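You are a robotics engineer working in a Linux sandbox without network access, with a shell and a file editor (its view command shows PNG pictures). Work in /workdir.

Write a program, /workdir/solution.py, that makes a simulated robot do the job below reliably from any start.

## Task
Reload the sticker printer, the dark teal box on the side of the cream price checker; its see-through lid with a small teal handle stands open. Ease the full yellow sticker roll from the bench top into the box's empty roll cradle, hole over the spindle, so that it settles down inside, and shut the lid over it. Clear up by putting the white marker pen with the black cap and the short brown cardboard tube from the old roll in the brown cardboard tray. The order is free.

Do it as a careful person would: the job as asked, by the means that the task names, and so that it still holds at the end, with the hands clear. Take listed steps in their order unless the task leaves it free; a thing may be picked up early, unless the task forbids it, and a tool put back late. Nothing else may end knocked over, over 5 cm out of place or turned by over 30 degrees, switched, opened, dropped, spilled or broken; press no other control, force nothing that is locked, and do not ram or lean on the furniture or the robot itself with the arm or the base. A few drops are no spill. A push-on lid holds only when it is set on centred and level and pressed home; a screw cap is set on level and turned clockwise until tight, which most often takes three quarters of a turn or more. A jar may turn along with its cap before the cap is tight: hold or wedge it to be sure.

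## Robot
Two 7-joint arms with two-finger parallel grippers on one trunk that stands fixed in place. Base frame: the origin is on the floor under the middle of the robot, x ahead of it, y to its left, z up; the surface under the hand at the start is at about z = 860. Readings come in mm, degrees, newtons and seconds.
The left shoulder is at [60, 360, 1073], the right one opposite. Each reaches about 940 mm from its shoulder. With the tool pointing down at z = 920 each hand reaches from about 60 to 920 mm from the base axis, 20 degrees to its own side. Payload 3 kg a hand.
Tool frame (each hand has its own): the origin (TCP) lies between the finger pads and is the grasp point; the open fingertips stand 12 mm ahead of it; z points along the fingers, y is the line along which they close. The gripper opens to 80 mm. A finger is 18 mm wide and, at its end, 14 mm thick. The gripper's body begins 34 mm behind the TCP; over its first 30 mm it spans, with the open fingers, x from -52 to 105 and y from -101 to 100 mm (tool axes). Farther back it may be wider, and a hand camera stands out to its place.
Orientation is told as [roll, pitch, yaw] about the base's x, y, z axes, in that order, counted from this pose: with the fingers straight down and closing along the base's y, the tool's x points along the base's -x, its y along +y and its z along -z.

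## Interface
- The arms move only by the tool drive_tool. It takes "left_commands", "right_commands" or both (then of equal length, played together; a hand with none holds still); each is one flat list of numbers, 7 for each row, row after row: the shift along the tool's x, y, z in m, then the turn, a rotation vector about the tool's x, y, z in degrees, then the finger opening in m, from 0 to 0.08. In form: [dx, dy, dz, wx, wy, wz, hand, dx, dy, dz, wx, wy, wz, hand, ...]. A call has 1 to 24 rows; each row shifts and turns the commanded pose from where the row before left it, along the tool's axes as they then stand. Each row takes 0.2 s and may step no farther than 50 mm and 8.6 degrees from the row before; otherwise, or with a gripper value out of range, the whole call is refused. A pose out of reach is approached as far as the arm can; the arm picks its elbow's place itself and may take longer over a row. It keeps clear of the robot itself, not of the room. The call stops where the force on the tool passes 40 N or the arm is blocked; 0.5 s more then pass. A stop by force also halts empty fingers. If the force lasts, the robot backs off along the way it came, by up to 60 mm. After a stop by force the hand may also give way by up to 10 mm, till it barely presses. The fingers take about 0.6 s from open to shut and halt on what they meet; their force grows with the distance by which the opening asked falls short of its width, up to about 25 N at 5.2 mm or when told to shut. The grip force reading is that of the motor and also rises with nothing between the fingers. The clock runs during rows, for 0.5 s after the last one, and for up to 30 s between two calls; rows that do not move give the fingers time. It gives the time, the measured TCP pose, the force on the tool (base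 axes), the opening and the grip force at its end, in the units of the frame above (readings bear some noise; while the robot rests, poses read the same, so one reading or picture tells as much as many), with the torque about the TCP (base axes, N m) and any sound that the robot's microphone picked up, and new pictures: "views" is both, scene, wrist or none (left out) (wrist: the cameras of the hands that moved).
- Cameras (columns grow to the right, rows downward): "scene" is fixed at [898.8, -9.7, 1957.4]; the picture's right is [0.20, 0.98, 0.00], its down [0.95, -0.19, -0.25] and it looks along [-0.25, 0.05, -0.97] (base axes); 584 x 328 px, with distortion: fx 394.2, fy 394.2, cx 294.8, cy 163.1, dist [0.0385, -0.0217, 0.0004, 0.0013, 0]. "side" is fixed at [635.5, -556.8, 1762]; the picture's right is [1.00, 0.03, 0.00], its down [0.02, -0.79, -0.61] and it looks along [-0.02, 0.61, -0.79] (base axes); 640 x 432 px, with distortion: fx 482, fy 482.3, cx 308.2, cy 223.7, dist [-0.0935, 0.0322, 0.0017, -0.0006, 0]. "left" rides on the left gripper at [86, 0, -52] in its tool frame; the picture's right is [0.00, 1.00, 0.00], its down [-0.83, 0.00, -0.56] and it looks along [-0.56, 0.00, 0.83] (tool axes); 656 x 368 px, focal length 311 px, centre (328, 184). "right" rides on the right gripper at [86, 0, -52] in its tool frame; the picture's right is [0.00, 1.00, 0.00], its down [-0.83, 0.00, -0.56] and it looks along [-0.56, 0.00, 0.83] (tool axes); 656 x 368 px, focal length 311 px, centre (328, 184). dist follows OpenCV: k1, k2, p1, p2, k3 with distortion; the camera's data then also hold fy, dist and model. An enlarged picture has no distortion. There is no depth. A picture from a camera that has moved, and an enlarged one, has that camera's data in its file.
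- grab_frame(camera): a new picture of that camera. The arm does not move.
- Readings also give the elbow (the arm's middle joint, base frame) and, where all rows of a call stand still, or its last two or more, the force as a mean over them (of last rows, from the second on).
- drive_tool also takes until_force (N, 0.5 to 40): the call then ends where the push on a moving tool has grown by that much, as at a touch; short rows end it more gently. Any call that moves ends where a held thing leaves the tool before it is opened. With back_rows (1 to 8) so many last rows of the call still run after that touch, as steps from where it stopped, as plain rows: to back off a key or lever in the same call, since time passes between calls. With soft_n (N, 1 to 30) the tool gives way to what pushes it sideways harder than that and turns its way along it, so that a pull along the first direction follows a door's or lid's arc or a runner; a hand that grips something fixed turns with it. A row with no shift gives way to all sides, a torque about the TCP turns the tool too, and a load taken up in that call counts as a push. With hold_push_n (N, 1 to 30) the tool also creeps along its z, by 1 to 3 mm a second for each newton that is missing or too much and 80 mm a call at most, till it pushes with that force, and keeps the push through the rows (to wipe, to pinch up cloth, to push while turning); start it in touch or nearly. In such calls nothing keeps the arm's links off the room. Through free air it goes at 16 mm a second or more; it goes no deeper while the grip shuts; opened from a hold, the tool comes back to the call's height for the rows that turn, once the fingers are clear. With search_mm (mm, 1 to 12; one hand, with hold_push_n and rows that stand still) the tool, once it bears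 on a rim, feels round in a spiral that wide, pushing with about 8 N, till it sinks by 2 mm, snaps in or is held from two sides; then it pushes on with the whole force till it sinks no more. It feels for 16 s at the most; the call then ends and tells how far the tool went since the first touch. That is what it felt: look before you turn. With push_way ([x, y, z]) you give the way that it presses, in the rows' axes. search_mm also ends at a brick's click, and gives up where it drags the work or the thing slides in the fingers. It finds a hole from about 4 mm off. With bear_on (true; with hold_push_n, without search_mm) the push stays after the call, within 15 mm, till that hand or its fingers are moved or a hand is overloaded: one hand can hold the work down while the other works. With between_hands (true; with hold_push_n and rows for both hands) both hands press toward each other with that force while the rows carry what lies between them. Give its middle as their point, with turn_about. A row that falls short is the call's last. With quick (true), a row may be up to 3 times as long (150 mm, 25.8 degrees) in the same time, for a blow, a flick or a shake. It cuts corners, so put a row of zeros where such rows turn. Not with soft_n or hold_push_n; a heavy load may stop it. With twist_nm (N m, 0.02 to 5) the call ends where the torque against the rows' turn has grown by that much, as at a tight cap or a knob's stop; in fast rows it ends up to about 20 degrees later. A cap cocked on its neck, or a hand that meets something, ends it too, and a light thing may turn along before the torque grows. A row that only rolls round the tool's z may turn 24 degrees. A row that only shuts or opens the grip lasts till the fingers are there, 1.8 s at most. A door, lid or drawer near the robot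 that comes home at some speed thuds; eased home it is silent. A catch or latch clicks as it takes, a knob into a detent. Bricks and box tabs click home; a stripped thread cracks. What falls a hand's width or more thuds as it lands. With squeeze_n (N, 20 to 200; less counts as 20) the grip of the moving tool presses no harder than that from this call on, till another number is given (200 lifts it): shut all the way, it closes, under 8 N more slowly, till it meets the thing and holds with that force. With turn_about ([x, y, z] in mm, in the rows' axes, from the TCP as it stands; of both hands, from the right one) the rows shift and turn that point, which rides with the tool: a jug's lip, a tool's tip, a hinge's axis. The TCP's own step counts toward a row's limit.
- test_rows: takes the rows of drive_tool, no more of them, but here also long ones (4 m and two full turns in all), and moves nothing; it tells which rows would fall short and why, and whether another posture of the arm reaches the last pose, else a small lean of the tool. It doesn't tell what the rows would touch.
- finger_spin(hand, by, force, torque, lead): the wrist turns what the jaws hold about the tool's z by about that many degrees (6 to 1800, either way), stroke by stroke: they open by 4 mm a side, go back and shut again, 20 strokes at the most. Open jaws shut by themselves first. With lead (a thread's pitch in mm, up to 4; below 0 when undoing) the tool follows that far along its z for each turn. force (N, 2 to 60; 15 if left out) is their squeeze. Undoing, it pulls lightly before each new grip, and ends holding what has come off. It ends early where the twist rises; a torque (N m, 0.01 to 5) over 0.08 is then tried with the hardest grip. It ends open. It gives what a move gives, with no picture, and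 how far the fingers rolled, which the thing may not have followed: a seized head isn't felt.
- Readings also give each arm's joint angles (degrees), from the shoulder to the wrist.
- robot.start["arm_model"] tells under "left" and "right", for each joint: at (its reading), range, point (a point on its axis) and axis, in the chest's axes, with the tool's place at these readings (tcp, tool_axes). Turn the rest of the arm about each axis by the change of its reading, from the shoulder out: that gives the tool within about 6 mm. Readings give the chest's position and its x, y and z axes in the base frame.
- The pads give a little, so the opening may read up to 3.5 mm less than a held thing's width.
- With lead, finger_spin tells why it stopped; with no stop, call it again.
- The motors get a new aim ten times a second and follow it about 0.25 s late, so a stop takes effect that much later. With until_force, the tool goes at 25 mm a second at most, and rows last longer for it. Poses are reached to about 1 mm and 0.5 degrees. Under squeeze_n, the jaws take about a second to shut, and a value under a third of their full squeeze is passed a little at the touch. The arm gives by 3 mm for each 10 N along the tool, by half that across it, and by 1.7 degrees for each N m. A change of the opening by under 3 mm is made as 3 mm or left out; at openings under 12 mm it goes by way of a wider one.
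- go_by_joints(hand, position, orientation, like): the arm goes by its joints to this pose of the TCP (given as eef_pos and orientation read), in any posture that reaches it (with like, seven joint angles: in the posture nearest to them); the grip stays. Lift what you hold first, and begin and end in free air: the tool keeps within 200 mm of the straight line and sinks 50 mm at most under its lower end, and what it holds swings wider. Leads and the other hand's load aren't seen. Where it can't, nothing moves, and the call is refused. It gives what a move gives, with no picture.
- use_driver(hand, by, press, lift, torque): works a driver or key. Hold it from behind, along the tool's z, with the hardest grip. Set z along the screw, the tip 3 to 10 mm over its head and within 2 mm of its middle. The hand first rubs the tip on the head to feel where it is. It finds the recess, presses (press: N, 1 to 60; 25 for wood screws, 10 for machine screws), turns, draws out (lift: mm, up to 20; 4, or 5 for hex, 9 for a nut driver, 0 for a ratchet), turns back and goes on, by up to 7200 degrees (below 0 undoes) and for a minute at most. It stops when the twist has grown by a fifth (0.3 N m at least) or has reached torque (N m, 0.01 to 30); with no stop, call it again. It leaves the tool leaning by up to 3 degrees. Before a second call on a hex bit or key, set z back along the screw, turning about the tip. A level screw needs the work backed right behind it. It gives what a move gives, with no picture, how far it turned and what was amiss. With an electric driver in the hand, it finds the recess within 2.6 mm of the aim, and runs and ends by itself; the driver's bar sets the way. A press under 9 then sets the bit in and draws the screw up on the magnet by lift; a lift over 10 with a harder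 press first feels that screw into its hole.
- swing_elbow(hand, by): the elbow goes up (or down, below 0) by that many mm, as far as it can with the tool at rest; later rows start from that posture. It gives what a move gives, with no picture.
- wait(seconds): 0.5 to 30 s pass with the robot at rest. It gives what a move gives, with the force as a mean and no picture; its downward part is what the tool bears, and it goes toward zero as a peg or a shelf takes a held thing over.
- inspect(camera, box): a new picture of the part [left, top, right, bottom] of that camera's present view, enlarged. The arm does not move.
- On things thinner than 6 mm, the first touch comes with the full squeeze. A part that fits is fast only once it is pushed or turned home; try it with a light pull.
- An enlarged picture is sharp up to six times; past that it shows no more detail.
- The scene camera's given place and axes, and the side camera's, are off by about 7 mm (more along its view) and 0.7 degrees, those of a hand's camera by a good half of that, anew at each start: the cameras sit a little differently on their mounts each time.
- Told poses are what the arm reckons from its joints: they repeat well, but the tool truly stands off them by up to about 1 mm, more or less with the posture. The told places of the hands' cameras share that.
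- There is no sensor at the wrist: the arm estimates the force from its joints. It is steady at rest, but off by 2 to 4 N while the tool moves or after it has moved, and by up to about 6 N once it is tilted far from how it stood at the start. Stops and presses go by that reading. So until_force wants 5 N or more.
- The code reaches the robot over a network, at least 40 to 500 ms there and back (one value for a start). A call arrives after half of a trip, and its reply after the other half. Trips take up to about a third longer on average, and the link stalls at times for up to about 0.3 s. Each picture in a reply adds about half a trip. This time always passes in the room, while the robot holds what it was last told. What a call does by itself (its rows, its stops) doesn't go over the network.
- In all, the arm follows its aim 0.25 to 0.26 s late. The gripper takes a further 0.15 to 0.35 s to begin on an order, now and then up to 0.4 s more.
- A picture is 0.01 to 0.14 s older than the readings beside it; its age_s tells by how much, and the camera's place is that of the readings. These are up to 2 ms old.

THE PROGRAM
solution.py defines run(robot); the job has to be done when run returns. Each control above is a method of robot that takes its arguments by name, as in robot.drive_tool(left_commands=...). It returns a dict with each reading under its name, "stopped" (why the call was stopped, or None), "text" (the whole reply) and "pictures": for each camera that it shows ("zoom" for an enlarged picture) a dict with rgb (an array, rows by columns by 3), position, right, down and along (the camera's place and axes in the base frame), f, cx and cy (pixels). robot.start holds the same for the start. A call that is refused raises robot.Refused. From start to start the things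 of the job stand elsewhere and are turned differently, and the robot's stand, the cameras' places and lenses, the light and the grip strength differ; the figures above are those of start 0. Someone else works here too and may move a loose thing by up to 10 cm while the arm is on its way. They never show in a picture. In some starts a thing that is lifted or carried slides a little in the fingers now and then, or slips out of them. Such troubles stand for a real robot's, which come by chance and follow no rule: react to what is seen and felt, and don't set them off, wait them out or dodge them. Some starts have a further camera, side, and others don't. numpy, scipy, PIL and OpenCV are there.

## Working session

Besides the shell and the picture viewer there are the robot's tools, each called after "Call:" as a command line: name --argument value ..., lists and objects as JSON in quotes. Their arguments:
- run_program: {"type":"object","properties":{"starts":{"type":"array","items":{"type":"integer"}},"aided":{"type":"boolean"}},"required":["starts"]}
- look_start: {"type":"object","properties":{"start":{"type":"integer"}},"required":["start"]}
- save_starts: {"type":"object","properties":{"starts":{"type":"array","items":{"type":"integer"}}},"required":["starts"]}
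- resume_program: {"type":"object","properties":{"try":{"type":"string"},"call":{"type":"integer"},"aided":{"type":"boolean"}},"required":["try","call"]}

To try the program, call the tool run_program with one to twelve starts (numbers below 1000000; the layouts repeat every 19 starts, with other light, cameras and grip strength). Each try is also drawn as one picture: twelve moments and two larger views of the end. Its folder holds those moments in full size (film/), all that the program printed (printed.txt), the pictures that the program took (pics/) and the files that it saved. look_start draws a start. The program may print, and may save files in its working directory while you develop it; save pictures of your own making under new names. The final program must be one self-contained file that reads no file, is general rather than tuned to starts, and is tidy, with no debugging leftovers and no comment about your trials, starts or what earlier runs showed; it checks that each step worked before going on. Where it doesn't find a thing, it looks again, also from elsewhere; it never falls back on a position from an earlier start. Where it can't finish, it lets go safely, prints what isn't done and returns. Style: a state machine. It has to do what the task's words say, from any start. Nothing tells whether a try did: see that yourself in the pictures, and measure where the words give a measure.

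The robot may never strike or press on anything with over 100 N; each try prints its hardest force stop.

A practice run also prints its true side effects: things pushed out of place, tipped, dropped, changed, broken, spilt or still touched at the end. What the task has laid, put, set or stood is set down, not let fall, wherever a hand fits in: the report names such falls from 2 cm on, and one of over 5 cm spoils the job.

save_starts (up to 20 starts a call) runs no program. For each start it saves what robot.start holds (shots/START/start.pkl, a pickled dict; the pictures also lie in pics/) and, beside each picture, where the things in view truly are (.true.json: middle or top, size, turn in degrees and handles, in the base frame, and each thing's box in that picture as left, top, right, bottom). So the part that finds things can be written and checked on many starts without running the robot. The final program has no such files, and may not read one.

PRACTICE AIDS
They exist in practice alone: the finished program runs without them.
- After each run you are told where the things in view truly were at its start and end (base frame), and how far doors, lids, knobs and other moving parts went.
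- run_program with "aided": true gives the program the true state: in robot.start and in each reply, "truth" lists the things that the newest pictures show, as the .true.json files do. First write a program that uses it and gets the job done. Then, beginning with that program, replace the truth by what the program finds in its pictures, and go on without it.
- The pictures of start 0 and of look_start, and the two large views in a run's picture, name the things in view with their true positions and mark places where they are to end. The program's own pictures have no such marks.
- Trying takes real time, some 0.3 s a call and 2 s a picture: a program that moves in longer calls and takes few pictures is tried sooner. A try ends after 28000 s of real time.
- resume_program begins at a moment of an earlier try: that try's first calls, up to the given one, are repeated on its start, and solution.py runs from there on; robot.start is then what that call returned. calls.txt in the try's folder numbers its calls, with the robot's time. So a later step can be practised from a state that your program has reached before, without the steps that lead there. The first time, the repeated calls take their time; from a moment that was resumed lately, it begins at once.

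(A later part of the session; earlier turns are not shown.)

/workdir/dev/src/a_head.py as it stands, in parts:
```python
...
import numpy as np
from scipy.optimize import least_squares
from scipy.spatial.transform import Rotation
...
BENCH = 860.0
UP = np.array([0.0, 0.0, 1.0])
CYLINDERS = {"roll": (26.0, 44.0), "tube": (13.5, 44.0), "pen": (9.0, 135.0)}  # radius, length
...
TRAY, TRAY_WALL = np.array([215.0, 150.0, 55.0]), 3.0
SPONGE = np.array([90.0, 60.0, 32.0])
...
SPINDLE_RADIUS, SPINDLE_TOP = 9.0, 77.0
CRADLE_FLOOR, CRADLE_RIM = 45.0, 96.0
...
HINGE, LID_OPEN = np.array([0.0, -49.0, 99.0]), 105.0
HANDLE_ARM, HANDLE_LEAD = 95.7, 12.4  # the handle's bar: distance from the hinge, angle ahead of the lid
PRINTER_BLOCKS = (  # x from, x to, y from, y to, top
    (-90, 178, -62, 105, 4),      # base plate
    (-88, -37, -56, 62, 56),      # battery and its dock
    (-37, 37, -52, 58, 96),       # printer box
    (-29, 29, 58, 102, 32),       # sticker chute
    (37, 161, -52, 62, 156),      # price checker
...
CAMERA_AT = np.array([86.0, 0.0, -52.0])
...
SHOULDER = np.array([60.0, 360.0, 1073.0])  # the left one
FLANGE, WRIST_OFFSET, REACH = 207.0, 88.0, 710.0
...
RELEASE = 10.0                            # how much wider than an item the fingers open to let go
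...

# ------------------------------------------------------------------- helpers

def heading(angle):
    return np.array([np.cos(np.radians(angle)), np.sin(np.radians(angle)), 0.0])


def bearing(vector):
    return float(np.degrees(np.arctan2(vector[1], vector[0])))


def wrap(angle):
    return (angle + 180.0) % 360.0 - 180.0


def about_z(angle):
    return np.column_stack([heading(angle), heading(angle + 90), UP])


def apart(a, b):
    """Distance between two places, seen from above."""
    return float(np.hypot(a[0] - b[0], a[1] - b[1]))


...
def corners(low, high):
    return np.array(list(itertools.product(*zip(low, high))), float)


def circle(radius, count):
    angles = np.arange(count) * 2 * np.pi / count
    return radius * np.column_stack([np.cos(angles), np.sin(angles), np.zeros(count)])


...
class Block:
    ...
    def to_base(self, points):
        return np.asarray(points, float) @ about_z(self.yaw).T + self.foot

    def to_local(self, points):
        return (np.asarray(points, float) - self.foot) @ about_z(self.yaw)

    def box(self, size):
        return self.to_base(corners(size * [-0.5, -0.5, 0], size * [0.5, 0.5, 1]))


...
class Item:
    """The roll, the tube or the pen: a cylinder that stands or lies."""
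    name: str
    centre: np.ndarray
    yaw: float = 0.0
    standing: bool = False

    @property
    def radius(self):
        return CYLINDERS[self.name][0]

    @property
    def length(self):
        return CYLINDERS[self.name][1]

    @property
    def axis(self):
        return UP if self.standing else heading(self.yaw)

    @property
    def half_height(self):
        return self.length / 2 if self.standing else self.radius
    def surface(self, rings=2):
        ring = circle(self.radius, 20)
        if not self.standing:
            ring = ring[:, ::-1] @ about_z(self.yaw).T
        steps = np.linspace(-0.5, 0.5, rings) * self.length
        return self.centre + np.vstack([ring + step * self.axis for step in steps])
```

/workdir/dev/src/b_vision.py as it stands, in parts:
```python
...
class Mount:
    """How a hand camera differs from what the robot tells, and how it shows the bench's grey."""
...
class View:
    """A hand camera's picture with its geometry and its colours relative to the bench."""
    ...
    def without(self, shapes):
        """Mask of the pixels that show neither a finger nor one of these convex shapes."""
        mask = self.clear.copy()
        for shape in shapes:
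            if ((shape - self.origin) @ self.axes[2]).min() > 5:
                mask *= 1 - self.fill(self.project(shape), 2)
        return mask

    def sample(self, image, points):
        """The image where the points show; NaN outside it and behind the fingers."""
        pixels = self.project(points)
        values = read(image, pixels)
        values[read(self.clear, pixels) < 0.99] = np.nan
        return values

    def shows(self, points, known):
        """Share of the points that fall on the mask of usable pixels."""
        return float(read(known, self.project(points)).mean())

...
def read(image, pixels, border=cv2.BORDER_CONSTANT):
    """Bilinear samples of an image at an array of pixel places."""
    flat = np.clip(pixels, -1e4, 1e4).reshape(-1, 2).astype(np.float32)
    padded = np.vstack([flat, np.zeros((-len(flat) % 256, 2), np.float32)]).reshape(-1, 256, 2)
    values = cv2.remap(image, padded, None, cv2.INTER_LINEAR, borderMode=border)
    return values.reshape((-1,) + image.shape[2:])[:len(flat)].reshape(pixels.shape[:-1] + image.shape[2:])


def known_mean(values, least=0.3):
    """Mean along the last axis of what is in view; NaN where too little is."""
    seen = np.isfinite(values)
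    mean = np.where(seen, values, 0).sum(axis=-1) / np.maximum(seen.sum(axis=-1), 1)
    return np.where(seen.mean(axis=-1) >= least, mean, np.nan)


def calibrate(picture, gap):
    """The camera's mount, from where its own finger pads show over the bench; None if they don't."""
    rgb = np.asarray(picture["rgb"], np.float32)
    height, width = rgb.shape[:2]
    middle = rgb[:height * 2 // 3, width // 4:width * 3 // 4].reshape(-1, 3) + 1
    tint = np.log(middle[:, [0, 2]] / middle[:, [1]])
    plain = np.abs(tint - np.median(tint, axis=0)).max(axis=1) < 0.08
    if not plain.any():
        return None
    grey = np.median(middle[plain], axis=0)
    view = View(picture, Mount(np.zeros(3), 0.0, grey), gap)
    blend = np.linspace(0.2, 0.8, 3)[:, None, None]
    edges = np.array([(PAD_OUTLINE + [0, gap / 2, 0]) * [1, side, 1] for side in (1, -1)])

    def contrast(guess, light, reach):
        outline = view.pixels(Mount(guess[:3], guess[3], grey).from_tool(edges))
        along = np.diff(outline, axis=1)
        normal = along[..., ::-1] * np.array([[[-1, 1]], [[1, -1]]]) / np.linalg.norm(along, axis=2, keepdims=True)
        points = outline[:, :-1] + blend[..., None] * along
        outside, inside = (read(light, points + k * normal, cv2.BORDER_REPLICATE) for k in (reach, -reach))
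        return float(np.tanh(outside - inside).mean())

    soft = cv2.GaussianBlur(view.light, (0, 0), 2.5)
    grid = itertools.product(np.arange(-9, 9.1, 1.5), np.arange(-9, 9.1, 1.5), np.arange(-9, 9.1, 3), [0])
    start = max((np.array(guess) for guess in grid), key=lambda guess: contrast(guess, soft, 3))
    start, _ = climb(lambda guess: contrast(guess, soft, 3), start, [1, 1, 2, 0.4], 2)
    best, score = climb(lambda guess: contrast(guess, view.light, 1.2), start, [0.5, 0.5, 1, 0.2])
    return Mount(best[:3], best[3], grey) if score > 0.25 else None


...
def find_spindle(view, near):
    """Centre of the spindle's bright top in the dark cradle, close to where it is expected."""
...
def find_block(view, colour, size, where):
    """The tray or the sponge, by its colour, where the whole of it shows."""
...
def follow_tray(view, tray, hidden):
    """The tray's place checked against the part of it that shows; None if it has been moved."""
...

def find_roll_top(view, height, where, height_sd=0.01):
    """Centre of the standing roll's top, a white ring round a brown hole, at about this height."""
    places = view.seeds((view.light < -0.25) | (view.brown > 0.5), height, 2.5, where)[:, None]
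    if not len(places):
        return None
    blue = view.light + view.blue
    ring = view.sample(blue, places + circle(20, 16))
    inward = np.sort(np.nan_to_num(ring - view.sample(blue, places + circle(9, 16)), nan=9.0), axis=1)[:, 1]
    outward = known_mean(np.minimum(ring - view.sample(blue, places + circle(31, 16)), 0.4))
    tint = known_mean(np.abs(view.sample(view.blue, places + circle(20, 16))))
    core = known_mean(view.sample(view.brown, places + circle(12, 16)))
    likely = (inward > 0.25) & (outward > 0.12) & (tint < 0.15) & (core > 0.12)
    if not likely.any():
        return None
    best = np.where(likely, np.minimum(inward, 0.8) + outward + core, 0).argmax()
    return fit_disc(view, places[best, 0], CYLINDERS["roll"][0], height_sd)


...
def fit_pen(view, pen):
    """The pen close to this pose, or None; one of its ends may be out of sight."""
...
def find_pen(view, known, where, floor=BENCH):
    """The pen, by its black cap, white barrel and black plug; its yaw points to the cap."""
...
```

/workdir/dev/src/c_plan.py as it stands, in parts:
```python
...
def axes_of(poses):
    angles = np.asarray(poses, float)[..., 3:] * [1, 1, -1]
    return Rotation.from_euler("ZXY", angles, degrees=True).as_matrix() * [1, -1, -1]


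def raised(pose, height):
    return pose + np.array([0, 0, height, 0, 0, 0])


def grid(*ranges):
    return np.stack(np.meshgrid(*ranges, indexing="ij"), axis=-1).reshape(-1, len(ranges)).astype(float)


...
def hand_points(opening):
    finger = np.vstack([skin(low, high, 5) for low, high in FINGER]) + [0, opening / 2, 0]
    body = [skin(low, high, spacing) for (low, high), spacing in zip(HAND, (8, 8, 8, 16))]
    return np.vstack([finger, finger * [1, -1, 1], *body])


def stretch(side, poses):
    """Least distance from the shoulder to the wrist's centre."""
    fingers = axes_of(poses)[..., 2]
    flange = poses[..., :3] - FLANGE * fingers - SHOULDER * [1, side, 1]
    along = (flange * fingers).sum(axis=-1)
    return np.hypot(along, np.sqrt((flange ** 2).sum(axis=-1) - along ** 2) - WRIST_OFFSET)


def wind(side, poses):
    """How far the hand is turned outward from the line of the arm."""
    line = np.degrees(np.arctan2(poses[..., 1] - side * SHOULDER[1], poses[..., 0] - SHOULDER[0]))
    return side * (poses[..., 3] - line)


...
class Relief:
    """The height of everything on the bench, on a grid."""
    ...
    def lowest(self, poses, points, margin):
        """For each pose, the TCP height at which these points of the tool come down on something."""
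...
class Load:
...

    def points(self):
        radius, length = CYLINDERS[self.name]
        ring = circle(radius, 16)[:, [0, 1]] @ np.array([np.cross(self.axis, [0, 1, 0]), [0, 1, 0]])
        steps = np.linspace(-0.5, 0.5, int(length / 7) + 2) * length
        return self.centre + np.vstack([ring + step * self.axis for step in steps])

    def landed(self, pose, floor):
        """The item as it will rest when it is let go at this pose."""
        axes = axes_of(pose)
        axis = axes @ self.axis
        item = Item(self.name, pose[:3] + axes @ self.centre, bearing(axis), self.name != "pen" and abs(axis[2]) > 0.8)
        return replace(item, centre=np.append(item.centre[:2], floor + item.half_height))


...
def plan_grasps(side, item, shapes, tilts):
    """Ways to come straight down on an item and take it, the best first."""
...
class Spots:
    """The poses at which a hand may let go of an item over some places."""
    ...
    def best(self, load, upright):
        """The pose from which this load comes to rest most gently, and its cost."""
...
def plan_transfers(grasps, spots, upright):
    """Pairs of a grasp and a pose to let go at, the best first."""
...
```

```bash
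cd /workdir/dev; cat > src/d_arm.py <<'E'


# -------------------------------------------------------------------- motion

class Mishap(Exception):
    """A step did not work; the job looks again and retries."""


class Arm:
    """One arm: its pose, its fingers, its camera and what it holds."""

    def __init__(self, robot, name):
        self.robot, self.name, self.side = robot, name, 1 if name == "left" else -1
        self.mount = self.load = self.rest_joints = None
        self.opening, self.heard = OPEN, ""
        self.note(robot.start, np.array([[0, 0, 0, 180.0 * self.side, 0, 0]]))

    def note(self, reply, path):
        """Takes in the readings after a move along this path."""
        self.gap, self.joints = reply[self.name + "_finger_gap"], reply[self.name + "_joint angles"]
        self.heard += str(reply.get("heard") or "")
        axes = Rotation.from_euler("xyz", reply[self.name + "_orientation"], degrees=True).as_matrix() * [-1, 1, -1]
        angles = Rotation.from_matrix(axes * [1, -1, -1]).as_euler("ZXY", degrees=True) * [1, 1, -1]
        near = path[np.abs(wrap(path[:, 3] - angles[0])).argmin(), 3]
        angles[0] = near + wrap(angles[0] - near)
        self.measured = np.append(reply[self.name + "_eef_pos"], angles)
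        arrived = not reply.get("stopped") and (np.abs(self.measured - path[-1]) < [1.2] * 3 + [0.7] * 3).all()
        self.pose = path[-1].copy() if arrived else self.measured.copy()

    def rows(self, path):
        poses = np.vstack([self.pose, path])
        axes = axes_of(poses)
        shifts = np.einsum("ni,nij->nj", np.diff(poses[:, :3], axis=0), axes[:-1]) / 1000
        turns = Rotation.from_matrix(axes[:-1].transpose(0, 2, 1) @ axes[1:]).as_rotvec(degrees=True)
        return {self.name + "_commands":
                np.column_stack([shifts, turns, np.full(len(path), self.opening / 1000)]).ravel().tolist()}

    def drive(self, *targets, step=40.0, **options):
        """Straight moves through the targets; returns why the arm stopped early, or None."""
        path = [self.pose]
        for target in targets:
            change = target - path[-1]
            count = max(np.linalg.norm(change[:3]) / step, np.abs(change[3:]).sum() / 8.0, 1)
            path.extend(np.linspace(path[-1], target, int(np.ceil(count)) + 1)[1:])
        for first in range(1, len(path), 24):
            part = np.array(path[first:first + 24])
            reply = self.robot.drive_tool(**self.rows(part), **options)
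            self.note(reply, np.vstack([self.pose, part]))
            if reply["stopped"]:
                return reply["stopped"]
        return None

    def move(self, *targets, step=40.0):
        """A move through free air, which has to arrive."""
        for _ in range(3):
            stopped = self.drive(*targets, step=step)
            self.check_hold()
            if stopped:
                raise Mishap(f"the {self.name} arm was stopped: {stopped}")
            if np.array_equal(self.pose, targets[-1]):
                return
            targets = targets[-1:]
        if (np.abs(self.pose - targets[-1]) > 3).any():
            raise Mishap(f"the {self.name} arm fell short")

    def reachable(self, pose):
        """The pose, drawn in towards the shoulder as far as the arm's reach needs."""
        pose = pose.copy()
        inward = -heading(bearing(pose[:3] - SHOULDER * [1, self.side, 1]))
        pose[:3] += 1.1 * max(stretch(self.side, pose) - REACH, 0) * inward
        return pose

    def route(self, start, target, relief, load):
        """A way to the target that passes over everything on the bench, and no higher than it has to."""
        count = int(max(apart(start, target) / 30, np.abs(target - start)[3:].sum() / 8)) + 1
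        way = np.linspace(start, target, count + 1)
        way[1:-1] = np.reshape([self.reachable(pose) for pose in way[1:-1]], (-1, 6))
        points = hand_points(OPEN) if load is None else np.vstack([hand_points(load.width), load.points()])
        way[:, 2] = np.maximum(way[:, 2], maximum_filter1d(relief.lowest(way, points, 14) + 18, 3))
        return way

    def travel(self, target, relief):
        way = self.route(self.pose, target, relief, self.load)
        if way[0, 2] > self.pose[2] + 5:
            self.move(way[0], step=25)
        self.move(*way[1:], step=40 if self.load else 48)
        if way[-1, 2] > target[2]:
            self.move(target, step=25)

    def can_follow(self, way):
        some = np.array(way)[np.unique(np.linspace(0, len(way) - 1, 24).round().astype(int))]
        try:
            return "fall short" not in self.robot.test_rows(**self.rows(some))["text"]
        except self.robot.Refused:
            return False

    def rest(self, relief):
        """Back to the resting pose, out of the other arm's way, and to its first posture there."""
        home = REST * [1, self.side, 1, 1, 1, 1]
        if np.abs(self.pose - home).max() > 3:
            self.travel(home, relief)
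        if self.rest_joints is None:
            self.rest_joints = self.joints
        elif np.abs(np.subtract(self.joints, self.rest_joints)).max() > 12:
            self.unwind(home)

    def unwind(self, pose):
        angles = Rotation.from_matrix(axes_of(pose) * [-1, 1, -1]).as_euler("xyz", degrees=True)
        try:
            self.note(self.robot.go_by_joints(hand=self.name, position=pose[:3].tolist(), orientation=angles.tolist(),
                                              like=list(self.rest_joints)), pose[None])
        except self.robot.Refused:
            pass

    def fingers(self, opening, **options):
        self.opening = opening
        self.drive(self.pose, **options)

    def holds(self, name):
        width = 2 * CYLINDERS[name][0]
        return 0.7 * width < self.gap < width + 3

    def check_hold(self):
        if self.load is not None and not self.holds(self.load.name):
            name, self.load = self.load.name, None
            raise Mishap(f"the {name} slipped out of the fingers")

    def picture(self):
        return self.robot.grab_frame(camera=self.name)["pictures"][self.name]

    def view(self):
        return View(self.picture(), self.mount, self.gap)

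    def above(self, place, height):
        """A pose from which the camera looks straight down on this place."""
        pose = np.array([0, 0, 0, 0.7 * bearing(place - SHOULDER * [1, self.side, 1]), 0, CAMERA_TILT])
        pose[:3] = np.append(place[:2], BENCH + height) - axes_of(pose) @ CAMERA_AT
        return self.reachable(pose)
E
cat > src/e_job.py <<'E'


# ----------------------------------------------------------------------- job

class Job:
    """The state machine: each state does one step and returns the next state."""

    def __init__(self, robot):
        self.robot = robot
        self.left, self.right = Arm(robot, "left"), Arm(robot, "right")
        self.printer = self.tray = self.sponge = None
        self.items = dict.fromkeys(CYLINDERS)
        self.done, self.tries = set(), dict.fromkeys([*CYLINDERS, "lid"], 0)
        self.arm = self.name = self.goal = self.grasp = None

    def run(self):
        state = self.prepare
        for _ in range(MOST_STEPS):
            try:
                state = state()
            except (Mishap, self.robot.Refused) as trouble:
                print(f"{state.__name__}: {trouble}")
                state = self.recover if state != self.recover else self.choose
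            if state is None:
                break
        self.withdraw()
        undone = [text for name, text in PARTS.items() if name not in self.done]
        print("Not done: " + "; ".join(undone) if undone else "The job is done.")

    # ---- what is known of the bench

    def printer_shapes(self):
        blocks = PRINTER_BLOCKS[:-1] if "lid" in self.done else PRINTER_BLOCKS
        return [self.printer.to_base(corners((x0, y0, 0), (x1, y1, top))) for x0, x1, y0, y1, top in blocks]

    def tray_shapes(self):
        (x, y, z), wall = TRAY * [0.5, 0.5, 1], TRAY_WALL
        boxes = (((-x, -y, 0), (x, y, wall)), ((-x, -y, 0), (wall - x, y, z)), ((x - wall, -y, 0), (x, y, z)),
                 ((-x, -y, 0), (x, wall - y, z)), ((-x, y - wall, 0), (x, y, z)))
        return [self.tray.to_base(corners(low, high)) for low, high in boxes]

    def shapes(self, but=None):
        """Everything that stands on the bench, as sets of points."""
        shapes = [item.surface() for name, item in self.items.items() if item is not None and name != but]
        shapes += self.printer_shapes() if self.printer else []
        shapes += self.tray_shapes() if self.tray else []
        return shapes + ([self.sponge.box(SPONGE)] if self.sponge else [])

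    def travel(self, arm, pose):
        other = self.left if arm is self.right else self.right
        relief = Relief(self.shapes())
        other.rest(relief)
        arm.travel(pose, relief)

    def on_bench(self, places):
        local = self.printer.to_local(places)[..., :2]
        return ((local > WORK_AREA[0]) & (local < WORK_AREA[1])).all(axis=-1)

    def in_tray(self, places):
        return (np.abs(self.tray.to_local(places)[..., :2]) < TRAY[:2] / 2).all(axis=-1)

    def outside_tray(self, places):
        return self.on_bench(places) & (self.tray is None or ~self.in_tray(places))

    def hiding(self, arm, name):
        """The shapes that may hide this item from the arm's camera."""
        shapes = self.printer_shapes()[1:]
        shapes += [block.box(size) for block, size in ((self.tray, TRAY), (self.sponge, SPONGE)) if block]
        if name == "tube" and self.items["roll"] is not None:
            shapes.append(self.items["roll"].surface())
        if arm.load is not None:
            shapes.append(arm.pose[:3] + arm.load.points() @ axes_of(arm.pose).T)
        return shapes

    def look(self, arm):
        """Takes a picture and brings what is known up to date with it."""
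        view = arm.view()
        held = [] if arm.load is None else self.hiding(arm, None)[-1:]
        if self.tray is not None:
            self.tray = follow_tray(view, self.tray, held + [item.surface() for item in self.items.values() if item])
        if self.tray is None:
            self.tray = find_block(view, view.brown, TRAY, self.on_bench)
        self.sponge = find_block(view, view.green, SPONGE, self.on_bench) or self.sponge
        for name, finder in (("roll", find_roll), ("tube", find_tube), ("pen", find_pen)):
            if name in self.done or (arm.load is not None and arm.load.name == name):
                continue
            known = view.without(self.hiding(arm, name))
            old, new = self.items[name], finder(view, known, self.outside_tray)
            if old is None or any(item and view.shows(item.surface(5), known) > 0.85 for item in (old, new)):
                self.items[name] = new
        return view

    def find_tray(self, arm):
        for spot in TRAY_LOOKS:
            if self.tray is not None:
                return
            self.travel(arm, arm.above(self.printer.to_base(spot), 390))
            self.look(arm)
        if self.tray is None:
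            raise Mishap("the tray isn't to be seen")

    # ---- getting ready

    def prepare(self):
        for arm in (self.left, self.right):
            arm.move(np.append(REST[:3] * [1, arm.side, 1], arm.pose[3:]))
            arm.move(REST * [1, arm.side, 1, 1, 1, 0])
            arm.rest(Relief([]))
        for arm in (self.right, self.left):
            fits = []
            for pose in CALIBRATION_POSES:
                self.travel(arm, pose)
                fits.append(calibrate(arm.picture(), arm.gap))
                if fits[-1][1] > 0.45:
                    break
            arm.mount = max(fits, key=lambda fit: fit[1])[0]
            if arm is self.right:
                self.find_printer()
        return self.survey

    def find_printer(self):
        for spot in PRINTER_LOOKS:
            self.travel(self.right, self.right.above(np.array(spot), 430))
            self.printer = find_printer(self.right.view())
            if self.printer is not None:
                return
        raise Mishap("the printer isn't to be seen")

    def survey(self):
        self.find_tray(self.left)
        self.travel(self.left, self.left.above(self.printer.to_base(BENCH_LOOKS[0]), 390))
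        self.look(self.left)
        return self.choose

    def choose(self):
        """Picks the next part of the job, leaving for later what is hard to get at."""
        todo = [name for name in ("pen", "tube", "roll") if name not in self.done and self.tries[name] < MOST_TRIES]
        if self.printer is None or self.left.mount is None:
            return None
        if "roll" in self.done and "lid" not in self.done and self.tries["lid"] < 3:
            return self.shut_lid
        if not todo:
            return None
        self.name = min(todo, key=lambda name: self.tries[name] + (name == "pen" and self.crowded(name)))
        self.tries[self.name] += 1
        return self.search if self.items[self.name] is None else self.aim

    def crowded(self, name):
        item = self.items[name]
        grasps = plan_grasps(1, item, self.shapes(but=name), TILTS) if item else []
        return not grasps or grasps[0].cost > 15

    def search(self):
        """Looks for a missing item from one place after the other."""
        for spot in BENCH_LOOKS:
            arm = self.left if spot[1] > 100 else self.right
            self.travel(arm, arm.above(self.printer.to_base(spot), 390 - 50 * (self.tries[self.name] % 3)))
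            self.look(arm)
            if self.items[self.name] is not None:
                return self.aim
        return self.check_cradle if self.name == "roll" else self.check_tray

    # ---- taking an item

    def aim(self):
        """Looks at the item from straight above until it lies still, then plans what to do with it."""
        self.find_tray(self.left)
        arm = self.right if self.name == "roll" else self.left
        for _ in range(6):
            before = self.items[self.name]
            if before is None:
                return self.search
            self.travel(arm, arm.above(before.centre, max(250, before.centre[2] - BENCH + 200)))
            self.look(arm)
            if self.items[self.name] is not None and apart(self.items[self.name].centre, before.centre) < 8:
                return self.plan
        raise Mishap(f"the {self.name} doesn't lie still")

    def spots(self, arm, goal):
        if goal == "tray":
            places = self.tray.to_base(grid(np.arange(-84, 85, 12), np.arange(-48, 49, 12), [TRAY_WALL]))
            costs = 0.25 * np.abs(self.printer.to_local(places)[:, 1] - self.printer.to_local(self.tray.foot)[1]
                                  - (24 if self.name == "pen" else -30))
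        else:
            places = self.printer.to_base(HANDY + grid(np.arange(-60, 61, 20), np.arange(-120, 121, 20), [0]))
            costs = 0.1 * np.linalg.norm(places - self.printer.to_base(HANDY), axis=1)
        return Spots(arm.side, self.name, places, costs, self.shapes(but=self.name))

    def plan(self):
        """Takes the item to its goal if a hand can; otherwise to a handier place on the bench."""
        self.find_tray(self.left)
        item, shapes = self.items[self.name], self.shapes(but=self.name)
        if self.name == "roll":
            options = [(self.right, "cradle")] * item.standing + [(self.right, "bench"), (self.left, "bench")]
        else:
            options = [(self.left, "tray"), (self.right, "tray"), (self.left, "bench"), (self.right, "bench")]
        relief = Relief(self.shapes())
        for arm, goal in options:
            grasps = plan_grasps(arm.side, item, shapes, [SEAT_TILT] if goal == "cradle" else TILTS)
            if goal == "cradle":
                plans = [(grasp, None) for grasp in grasps]
            else:
                plans = plan_transfers(grasps, self.spots(arm, goal), self.name == "roll" or item.standing)
            for grasp, _ in plans[:8]:
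                way = arm.route(arm.pose, raised(grasp.pose, HOVER), relief, None)
                if arm.can_follow([*way, grasp.pose]):
                    self.arm, self.goal, self.grasp = arm, goal, grasp
                    return self.approach
        raise Mishap(f"no hand can get at the {self.name}")

    def approach(self):
        """Goes to just above the grasp and checks from there that the item is where it was."""
        arm, grasp, item = self.arm, self.grasp, self.items[self.name]
        self.travel(arm, raised(grasp.pose, HOVER))
        view = arm.view()
        if self.name == "pen":
            seen = fit_pen(view, item)
        else:
            finder = find_roll if self.name == "roll" else find_tube
            seen = finder(view, view.without(self.hiding(arm, self.name)),
                          lambda places: np.linalg.norm((places - item.centre)[..., :2], axis=-1) < 30)
        if seen is None or apart(seen.centre, item.centre) > 5:
            self.items[self.name] = seen or item
            arm.move(raised(arm.pose, 40))
            self.look(arm)
            raise Mishap(f"the {self.name} is no longer where it was")
        turn = 0.0 if item.standing else wrap(2 * (seen.yaw - item.yaw)) / 2
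        place = seen.centre + about_z(turn) @ (grasp.pose[:3] - item.centre)
        self.grasp = replace(grasp, pose=np.concatenate([place[:2], grasp.pose[2:]]))
        self.items[self.name] = replace(item, centre=seen.centre, yaw=item.yaw + turn)
        return self.take

    def take(self):
        arm, grasp = self.arm, self.grasp
        arm.opening = grasp.opening
        arm.move(raised(grasp.pose, HOVER), raised(grasp.pose, HOVER - 4), step=2)
        arm.drive(grasp.pose, step=8, until_force=TOUCH)
        if arm.measured[2] > grasp.pose[2] + 4:
            raise Mishap(f"the hand met something on its way down to the {self.name}")
        arm.fingers(0, squeeze_n=SQUEEZE[self.name])
        if not arm.holds(self.name):
            arm.fingers(grasp.opening)
            raise Mishap(f"the fingers missed the {self.name}")
        arm.load, self.items[self.name] = grasp.load, None
        arm.move(raised(arm.pose, 25), step=12)
        return self.seat_roll if self.goal == "cradle" else self.set_down

    # ---- putting it in its place

    def set_down(self):
        arm, load = self.arm, self.arm.load
        upright = self.name == "roll" or abs((axes_of(self.grasp.pose) @ load.axis)[2]) > 0.8
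        for _ in range(4):
            self.find_tray(arm)
            spots, tray = self.spots(arm, self.goal), self.tray
            release, _ = spots.best(load, upright)
            if release is None:
                self.goal = "bench"
                continue
            self.travel(arm, raised(release, HOVER))
            self.look(arm)
            if self.goal == "tray" and (self.tray is None or apart(self.tray.foot, tray.foot) > 5):
                continue
            arm.drive(release, step=8, until_force=TOUCH)
            arm.check_hold()
            if arm.measured[2] < release[2] + 12:
                self.let_go(load.landed(arm.pose, spots.floor))
                return self.check_tray if self.goal == "tray" else self.aim
            arm.move(raised(release, HOVER))
        raise Mishap(f"there is no free place for the {self.name}")

    def let_go(self, landed):
        arm = self.arm
        width, arm.load, self.items[self.name] = arm.load.width, None, landed
        arm.fingers(width + RELEASE)
        arm.move(raised(arm.pose, 60), step=15)
        arm.opening = OPEN

    def check_tray(self):
        self.find_tray(self.left)
        self.travel(self.left, self.left.above(self.tray.to_base([0, 0, 0]), 300))
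        view = self.look(self.left)
        self.find_tray(self.left)
        floor = BENCH + TRAY_WALL
        if self.name == "pen":
            item = find_pen(view, view.clear, self.in_tray, floor)
        else:
            item = find_tube_in_tray(view, self.tray)
        if item is None:
            self.items[self.name] = None
            raise Mishap(f"the {self.name} isn't to be seen in the tray")
        self.items[self.name] = item
        self.done.add(self.name)
        return self.choose

    def seat_roll(self):
        """Sights the spindle past the roll, then lowers the roll over it until the fingers meet the rim."""
        arm, length = self.arm, CYLINDERS["roll"][1]
        facing = self.printer.yaw + SEAT_HEADING
        for nudge in NUDGES:
            spindle = self.printer.to_base(SPINDLE_TOP * UP)
            sighting = np.append(spindle - 55 * heading(facing), [facing, 0, SEAT_TILT])
            sighting[2] = BENCH + CRADLE_RIM + length + 22
            if apart(arm.pose, sighting) > 70:
                self.travel(arm, sighting + np.append(self.printer.to_base([0, 110, 0]) - self.printer.foot, [0, 0, 0]))
            arm.move(sighting)
            view = arm.view()
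            seen = find_spindle(view, spindle)
            top = find_roll_top(view, arm.measured[2], lambda p: np.linalg.norm(p - arm.measured[:3], axis=-1) < 25, 20)
            if seen is None or top is None:
                break
            self.printer = replace(self.printer, foot=np.append(seen[:2], BENCH))
            hang = top - arm.measured[:3]
            over = np.concatenate([(seen - hang)[:2] + nudge, sighting[2:]])
            arm.move(over, step=15)
            seated = raised(over, BENCH + CRADLE_RIM + FINGERS_ON_RIM - over[2])
            arm.drive(raised(seated, -3), step=5, until_force=TOUCH)
            arm.check_hold()
            if arm.measured[2] + hang[2] - length < seen[2] - 6:
                self.let_go(None)
                return self.check_cradle
            arm.move(over, step=15)
        self.goal = "bench"
        return self.set_down

    def check_cradle(self):
        spindle = self.printer.to_base(SPINDLE_TOP * UP)
        facing = self.printer.yaw + SEAT_HEADING
        pose = np.append(spindle - 30 * heading(facing) + 135 * UP, [facing, 0, SEAT_TILT])
        if apart(self.right.pose, pose) < 60:
            self.right.move(pose)
        else:
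            self.travel(self.right, pose)
        height = BENCH + CRADLE_FLOOR + CYLINDERS["roll"][1]
        top = find_roll_top(self.right.view(), height, lambda p: np.linalg.norm((p - spindle)[..., :2], axis=-1) < 25, 20)
        if top is None or apart(top, spindle) > 7 or top[2] > height + 8:
            raise Mishap("the roll isn't down in the cradle")
        self.items["roll"] = None
        self.done.add("roll")
        return self.choose

    # ---- the lid

    def by_handle(self, angle, aside, above):
        """The pose of the shut, upright fingers by the handle when the lid is open by this angle."""
        turn = np.radians(angle + HANDLE_LEAD)
        place = HINGE + [-2, HANDLE_ARM * np.cos(turn) + aside, HANDLE_ARM * np.sin(turn) + above]
        return np.append(self.printer.to_base(place), [self.printer.yaw, 0, 0])

    def shut_lid(self):
        """Swings the lid over by its handle, eases it down from above and presses until its catch clicks."""
        arm = self.right
        self.tries["lid"] += 1
        behind = self.by_handle(LID_OPEN, -32, 0)
        self.travel(arm, raised(behind, 75))
        arm.fingers(0)
        arm.heard = ""
        arcs = ([behind], [self.by_handle(angle, -17, 0) for angle in np.arange(LID_OPEN, 41, -7)],
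                [self.by_handle(42, -24, 24), self.by_handle(42, 0, 24)],
                [self.by_handle(angle, 0, FINGERS_ON_HANDLE) for angle in (42, 35, 28, 21, 14, 8, 3)])
        for arc in arcs:
            if arm.drive(*arc, step=8, until_force=25):
                raise Mishap("the lid doesn't swing")
        shut = self.by_handle(0, 0, FINGERS_ON_HANDLE)
        for force in (12, 21, 30):
            arm.drive(*[arm.pose] * 8, hold_push_n=force)
            if "click" in arm.heard:
                break
        home = abs(arm.measured[2] - shut[2]) < 4
        arm.move(raised(shut, 70), step=20)
        if not home or "click" not in arm.heard:
            raise Mishap("the lid's catch hasn't taken")
        self.done.add("lid")
        return self.choose

    # ---- trouble

    def recover(self):
        """Frees the hands after a mishap."""
        for arm in (self.left, self.right):
            if arm.load is not None:
                self.lower_and_let_go(arm)
            if arm.pose[2] < REST[2] - 80:
                arm.drive(raised(arm.pose, 50), step=15)
            arm.fingers(OPEN)
        return self.choose

    def lower_and_let_go(self, arm):
        """Sets what the arm holds down on whatever is under it."""
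        floor = Relief(self.shapes()).lowest(arm.pose[None], arm.load.points(), 0)[0]
        arm.drive(raised(arm.pose, min(floor - arm.pose[2], 0)), step=8, until_force=TOUCH)
        arm.fingers(arm.load.width + RELEASE)
        arm.load = None

    def withdraw(self):
        for arm in (self.right, self.left):
            try:
                if arm.load is not None:
                    self.lower_and_let_go(arm)
                arm.rest(Relief(self.shapes()))
            except (Mishap, self.robot.Refused) as trouble:
                print(f"withdraw: {trouble}")


def run(robot):
    Job(robot).run()
E
python3 - <<'E'
s=open('src/a_head.py').read()
s=s.replace("from scipy.optimize","from scipy.ndimage import maximum_filter1d\nfrom scipy.optimize")
s=s.replace('''

# ------------------------------------------------------------------- helpers''','''
OPEN, HOVER, TOUCH = 80.0, 45.0, 7.0      # opening; height from which the hand feels its way down; force (N)
SQUEEZE = {"roll": 200, "tube": 20, "pen": 200}
TILTS = np.arange(-25, 56, 5)
CAMERA_TILT = 34.0                        # the tilt at which the camera looks straight down
SEAT_HEADING, SEAT_TILT = -33.0, 45.0     # the hand passes between the price checker and the open lid
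FINGERS_ON_RIM, FINGERS_ON_HANDLE = 13.5, 13.5  # the TCP above what the fingers then rest on
NUDGES = np.array([[0, 0], [0, 0], [2.5, 0], [-2.5, 0], [0, 2.5], [0, -2.5]])

REST = np.array([470.0, 340.0, 1200.0, 0, 0, 20.0])  # of the left hand
CALIBRATION_POSES = np.array([[700, 90, 1060, 0, 0, 34], [640, 160, 1060, 0, 0, 34], [760, 20, 1100, 0, 0, 34.0]])
PRINTER_LOOKS = ((720, -230, 0), (760, -310, 0), (660, -160, 0), (820, -200, 0))
# In the printer's frame:
TRAY_LOOKS = ((240, 375, 0), (300, 400, 0), (160, 350, 0))
BENCH_LOOKS = ((30, 400, 0), (240, 450, 0), (60, 220, 0), (-70, 470, 0), (-40, 30, 0), (250, 220, 0))
WORK_AREA = np.array([[-190, -140], [450, 610]])
HANDY = np.array([30.0, 360.0, 0])

MOST_TRIES, MOST_STEPS = 7, 200
PARTS = {"roll": "the roll isn't in the cradle", "lid": "the lid isn't shut",
         "pen": "the pen isn't in the tray", "tube": "the tube isn't in the tray"}


# ------------------------------------------------------------------- helpers''')
open('src/a_head.py','w').write(s)
s=open('src/c_plan.py').read()
s=s.replace('''    def points(self):
        radius, length = CYLINDERS[self.name]
        ring''','''    @property
    def width(self):
        return 2 * CYLINDERS[self.name][0]

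    def points(self):
        radius, length = CYLINDERS[self.name]
        ring''')
open('src/c_plan.py','w').write(s)
s=open('src/b_vision.py').read()
s=s.replace('''"""The camera's mount, from where its own finger pads show over the bench; None if they don't."""''','''"""The camera's mount, from where its own finger pads show over the bench, and how well they fit."""''')
s=s.replace('''    plain = np.abs(tint - np.median(tint, axis=0)).max(axis=1) < 0.08
    if not plain.any():
        return None
    grey = np.median(middle[plain], axis=0)''','''    odd = np.abs(tint - np.median(tint, axis=0)).max(axis=1)
    grey = np.median(middle[odd <= np.percentile(odd, 40)], axis=0)''')
s=s.replace("return Mount(best[:3], best[3], grey) if score > 0.25 else None","return Mount(best[:3], best[3], grey), score")
s=s.replace('''def find_roll_top(''','''def find_tube_in_tray(view, tray):
    """The tube in the tray, by its dark hole."""
    length = CYLINDERS["tube"][1]
    places = tray.to_base(grid(np.arange(-92, 93, 2), np.arange(-60, 61, 2), [TRAY_WALL + length]))[:, None]
    around = np.nan_to_num(view.sample(view.light, places + circle(17, 12)), nan=-9.0).min(axis=1)
    depth = np.nan_to_num(around - known_mean(view.sample(view.light, places + circle(7, 8))))
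    if depth.max() < 0.3:
        return None
    return Item("tube", places[depth.argmax(), 0] - length / 2 * UP, standing=True)


def find_roll_top(''')
open('src/b_vision.py','w').write(s)
E
cat > dbg.txt <<'E'


# ---- debugging layer (never part of the final file)
import pickle as _pk, time as _tm
_N=[0]; _LOG=open('log.txt','w')
def _log(*a):
    _LOG.write(' '.join(str(x) for x in a)+'\n'); _LOG.flush()
_print=print
def print(*a):
    _log('!!',*a); _print(*a)
np.set_printoptions(precision=1,suppress=True,linewidth=200)
_pic=Arm.picture
def _picture(self):
    p=_pic(self); _N[0]+=1
    d=dict(p); d.update(gap=self.gap,pose=self.measured,mount=self.mount and (self.mount.shift,self.mount.twist,self.mount.grey),hand=self.name)
    _pk.dump(d,open(f'p{_N[0]:02d}.pkl','wb')); _log('  pic',_N[0],self.name[0],self.measured)
    return p
Arm.picture=_picture
_note=Arm.note
def _n(self,reply,path):
    _note(self,reply,path)
    _log('    mv',self.name[0],'t',reply['time_s'],path[-1],'err',self.measured-path[-1],'gap',self.gap,'F',reply[self.name+'_contact_force'],'J',np.round(self.joints).astype(int).tolist(),reply.get('stopped') or '',reply.get('heard') or '')
Arm.note=_n
_cal=calibrate
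def calibrate(p,g):
    r=_cal(p,g); _log('  cal',r); return r
_cf=Arm.can_follow
def _c(self,way):
    r=_cf(self,way)
    if not r: _log('  cannot follow',way[-1],stretch(self.side,way[-1]),wind(self.side,way[-1]))
    return r
Arm.can_follow=_c
def _wrap(name):
    f=getattr(Job,name)
    def g(self,*a):
        if name!='look': _log('STATE',name,self.name)
        r=f(self,*a)
        if name in('look','check_tray','approach'): _log('  know',{k:v and (v.centre.round(1).tolist(),round(float(v.yaw)),v.standing) for k,v in self.items.items()},'tray',self.tray and (self.tray.foot[:2],round(float(self.tray.yaw),1)),'sp',self.sponge and self.sponge.foot[:2])
        if name=='plan': _log('  plan',self.arm.name,self.goal,self.grasp)
        if name in('prepare','seat_roll'): _log('  printer',self.printer)
        return r
    g.__name__=name; setattr(Job,name,g)
for _s in 'prepare survey choose search aim plan approach take set_down check_tray seat_roll check_cradle shut_lid recover look'.split(): _wrap(_s)
_frt=find_roll_top
def find_roll_top(v,h,w,sd=0.01):
    r=_frt(v,h,w,sd)
    if sd>1:_log('  rolltop',r)
    return r
E
cat > mk.py <<'E'
import glob,sys
def build(parts=None):
    return ''.join(open(f).read() for f in sorted(glob.glob('/workdir/dev/src/*.py')) if parts is None or f.split('/')[-1][0] in parts)
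if __name__=='__main__':
    s=build()
    open('/workdir/dev/sol.py','w').write(s)
    open('/workdir/solution.py','w').write(s+''.join(open(f'/workdir/dev/{a}.txt').read() for a in sys.argv[1:]))
E
python3 mk.py dbg; python3 -m pyflakes sol.py 2>&1 | head; python3 -c "import sol"
```

```text
python3.13: No module named pyflakes
```

Call:
run_program --starts '[0]'

```text
start 0: the program ran to its end; ended at 18 s after 8 calls; force stops 0; side effects: none; picture: runs/007_start0/film.png
truly, at the start (base frame, mm): sticker roll middle [741.0, 93.0, 882.0], turned 124.0 degrees; sticker roll bay top [667.0, -224.0, 905.0], turned 180.0 degrees; sticker roll lid middle [667.0, -288.0, 1013.0], turned to 105.0 degrees (shut 0.0, open 105.0); marker pen middle [874.0, 314.0, 869.0], turned -33.0 degrees; cardboard delivery tray middle [900.0, 150.0, 887.0], turned 180.0 degrees; empty roll core middle [677.0, 281.0, 882.0], turned -95.0 degrees; print button middle [737.0, -217.0, 1011.0], slid to -0.0 (shut 0.0, open 3.0); power button middle [793.0, -217.0, 1011.0], slid to -0.0 (shut 0.0, open 3.0); battery pack middle [604.0, -220.0, 897.0], turned 180.0 degrees; green tea price tag middle [650.0, -542.0, 1105.0], turned 180.0 degrees; green tea bottle middle [491.0, -606.0, 1203.0], turned -166.0 degrees; green tea bottle middle [555.0, -612.0, 1203.0], turned 165.0 degrees; green tea bottle middle [619.0, -609.0, 1203.0], turned -172.0 degrees; green tea bottle middle [683.0, -606.0, 1203.0], turned 148.0 degrees; green tea bottle middle [747.0, -612.0, 1203.0], turned 170.0 degrees; green tea price tag middle [280.0, -542.0, 1105.0], turned 180.0 degrees
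truly, at the end (base frame, mm): sticker roll middle [741.0, 93.0, 882.0], turned 124.0 degrees; sticker roll bay top [667.0, -224.0, 905.0], turned 180.0 degrees; sticker roll lid middle [667.0, -288.0, 1013.0], turned to 105.0 degrees (shut 0.0, open 105.0); marker pen middle [874.0, 314.0, 869.0], turned -33.0 degrees; cardboard delivery tray middle [900.0, 150.0, 887.0], turned 180.0 degrees; empty roll core middle [677.0, 281.0, 882.0], turned -95.0 degrees; green tea bottle middle [491.0, -606.0, 1203.0], turned -166.0 degrees; green tea bottle middle [555.0, -612.0, 1203.0], turned 165.0 degrees; green tea price tag middle [650.0, -542.0, 1105.0], turned 180.0 degrees; green tea price tag middle [280.0, -542.0, 1105.0], turned 180.0 degrees; green tea bottle middle [330.0, -607.0, 1203.0], turned -164.0 degrees; green tea bottle middle [619.0, -609.0, 1203.0], turned -172.0 degrees; green tea bottle middle [683.0, -606.0, 1203.0], turned 148.0 degrees; print button middle [737.0, -217.0, 1011.0], slid to -0.0 (shut 0.0, open 3.0); battery pack middle [604.0, -220.0, 897.0], turned 180.0 degrees; grape tea bottle middle [494.0, -598.0, 971.0], turned -172.0 degrees
truly, parts that move: sticker roll lid turns from 0 (shut) to 105 (open) degrees: 105 at the start, 105 to 105 on the way, 105 at the end; print button slides from 0 (shut) to 3 (open) mm: -0 at the start, -0 to -0 on the way, -0 at the end; power button slides from 0 (shut) to 3 (open) mm: -0 at the start, -0 to -0 on the way, -0 at the end
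prepare: the right arm was stopped: stopped in row 23 (right hand): the arm was blocked (forearm on something outside); the commanded pose is now the measured one
withdraw: the right arm was stopped: stopped in row 2 (right hand): the arm was blocked (forearm on something outside); the commanded pose is now the measured one
Not done: the roll isn't in the cradle; the lid isn't shut; the pen isn't in the tray; the tube isn't in the tray
```

```bash
cd /workdir/runs/007_start0; cat log.txt; ls film; python3 - <<'E'
import pickle
st=pickle.load(open('/workdir/shots/0/start.pkl','rb'))
import pprint;pprint.pprint(st['arm_model']['right'],width=200,compact=True)
E
```

```text
    mv l t 0.0 [  0.   0.   0. 180.   0.   0.] err [ 600.8  308.4 1175.4   -0.1    0.    -0. ] gap 79.9 F [0.0, 0.0, 0.0] J [5, -4, 0, 107, 0, 76, 5]  
    mv r t 0.0 [   0.    0.    0. -180.    0.    0.] err [ 555.7 -243.2 1218.9    0.     0.    -0. ] gap 79.9 F [0.0, 0.0, 0.0] J [7, -10, 6, 108, 1, 82, 12]  
STATE prepare None
    mv l t 1.4 [ 470.   340.  1200.   179.9    0.    -0. ] err [ 0.1  0.1 -0.5 -0.   0.1 -0.1] gap 79.9 F [0.1, 1.9, -2.1] J [4, -27, -1, 127, 0, 80, 3]  
    mv l t 6.7 [ 470.  340. 1200.    0.    0.    0.] err [-0.1 -0.4  0.1 -0.2  0.   0.1] gap 79.9 F [-1.2, 1.4, -0.3] J [38, -31, -28, 127, -14, 82, -164]  
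    mv l t 7.9 [ 470.  340. 1200.    0.    0.   20.] err [ 0.6 -0.6 -0.3  0.2  0.3  0.1] gap 79.9 F [-0.5, -0.5, 0.2] J [34, -43, -24, 141, -24, 61, -158]  
    mv r t 9.5 [ 470. -340. 1200. -180.    0.   -0.] err [ 0.1  0.2  0.2  0.   0.  -0.1] gap 79.9 F [-2.1, -0.5, 0.0] J [4, -27, -1, 127, 0, 80, 3]  
    mv r t 14.6 [ 470. -340. 1200.    0.    0.    0.] err [  0.1   0.1   0.  -15.9  -0.1   0.1] gap 79.9 F [-0.6, -1.0, 0.9] J [34, -30, -25, 127, -12, 82, -150] stopped in row 23 (right hand): the arm was blocked (forearm on something outside); the commanded pose is now the measured one 
!! prepare: the right arm was stopped: stopped in row 23 (right hand): the arm was blocked (forearm on something outside); the commanded pose is now the measured one
STATE recover None
    mv l t 15.5 [ 470.  340. 1200.    0.    0.   20.] err [ 0.   0.3 -0.1  0.1  0.2  0.1] gap 79.9 F [1.9, -1.8, 0.7] J [34, -43, -24, 141, -24, 61, -158]  
    mv r t 16.4 [ 470.1 -339.9 1200.   -15.9   -0.1    0.1] err [ 0.1  0.   0.1 -0.1  0.   0. ] gap 79.9 F [-0.7, -1.0, 0.8] J [34, -30, -25, 127, -12, 82, -150]  
STATE choose None
    mv r t 18.2 [ 470. -340. 1200.    0.    0.   20.] err [  1.1  -0.3  -2.  -15.4  -0.3 -18.9] gap 79.9 F [-1.1, -0.6, -1.0] J [30, -30, -21, 128, -11, 80, -152] stopped in row 2 (right hand): the arm was blocked (forearm on something outside); the commanded pose is now the measured one 
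!! withdraw: the right arm was stopped: stopped in row 2 (right hand): the arm was blocked (forearm on something outside); the commanded pose is now the measured one
!! Not done: the roll isn't in the cradle; the lid isn't shut; the pen isn't in the tray; the tube isn't in the tray
00_0s.png
01_0s.png
02_7s.png
03_7s.png
04_7s.png
05_7s.png
06_15s.png
07_15s.png
08_15s.png
09_15s.png
10_18s.png
11_18s.png
{'at': [7.1, -9.46, 5.64, 107.48, 0.92, 81.94, 12.49],
 'axis': [[0.0, 0.0, 1.0], [-0.1236, 0.9923, 0.0], [-0.163, -0.0203, 0.9864], [-0.2192, 0.9755, -0.0161], [0.9665, 0.2149, -0.1403], [-0.2171, 0.9762, -0.0002], [0.0, -0.0002, -1.0]],
 'point': [[60.0, -360.0, 0.0], [60.0, -360.0, 0.0], [8.5, -366.4, 311.7], [87.8, -348.4, 325.2], [470.0, -262.0, 353.0], [470.0, -262.0, 353.0], [555.9, -242.9, 246.0]],
 'range': [[-164.0, 164.0], [-99.0, 99.0], [-164.0, 164.0], [6.0, 174.0], [-164.0, 164.0], [-33.0, 179.0], [-209.0, 119.0]],
 'slides': [False, False, False, False, False, False, False],
 'tcp': [555.9, -243.0, 146.0],
 'tool_axes': [[-1.0, -0.0008, 0.0], [-0.0008, 1.0, -0.0002], [0.0, -0.0002, -1.0]]}
```

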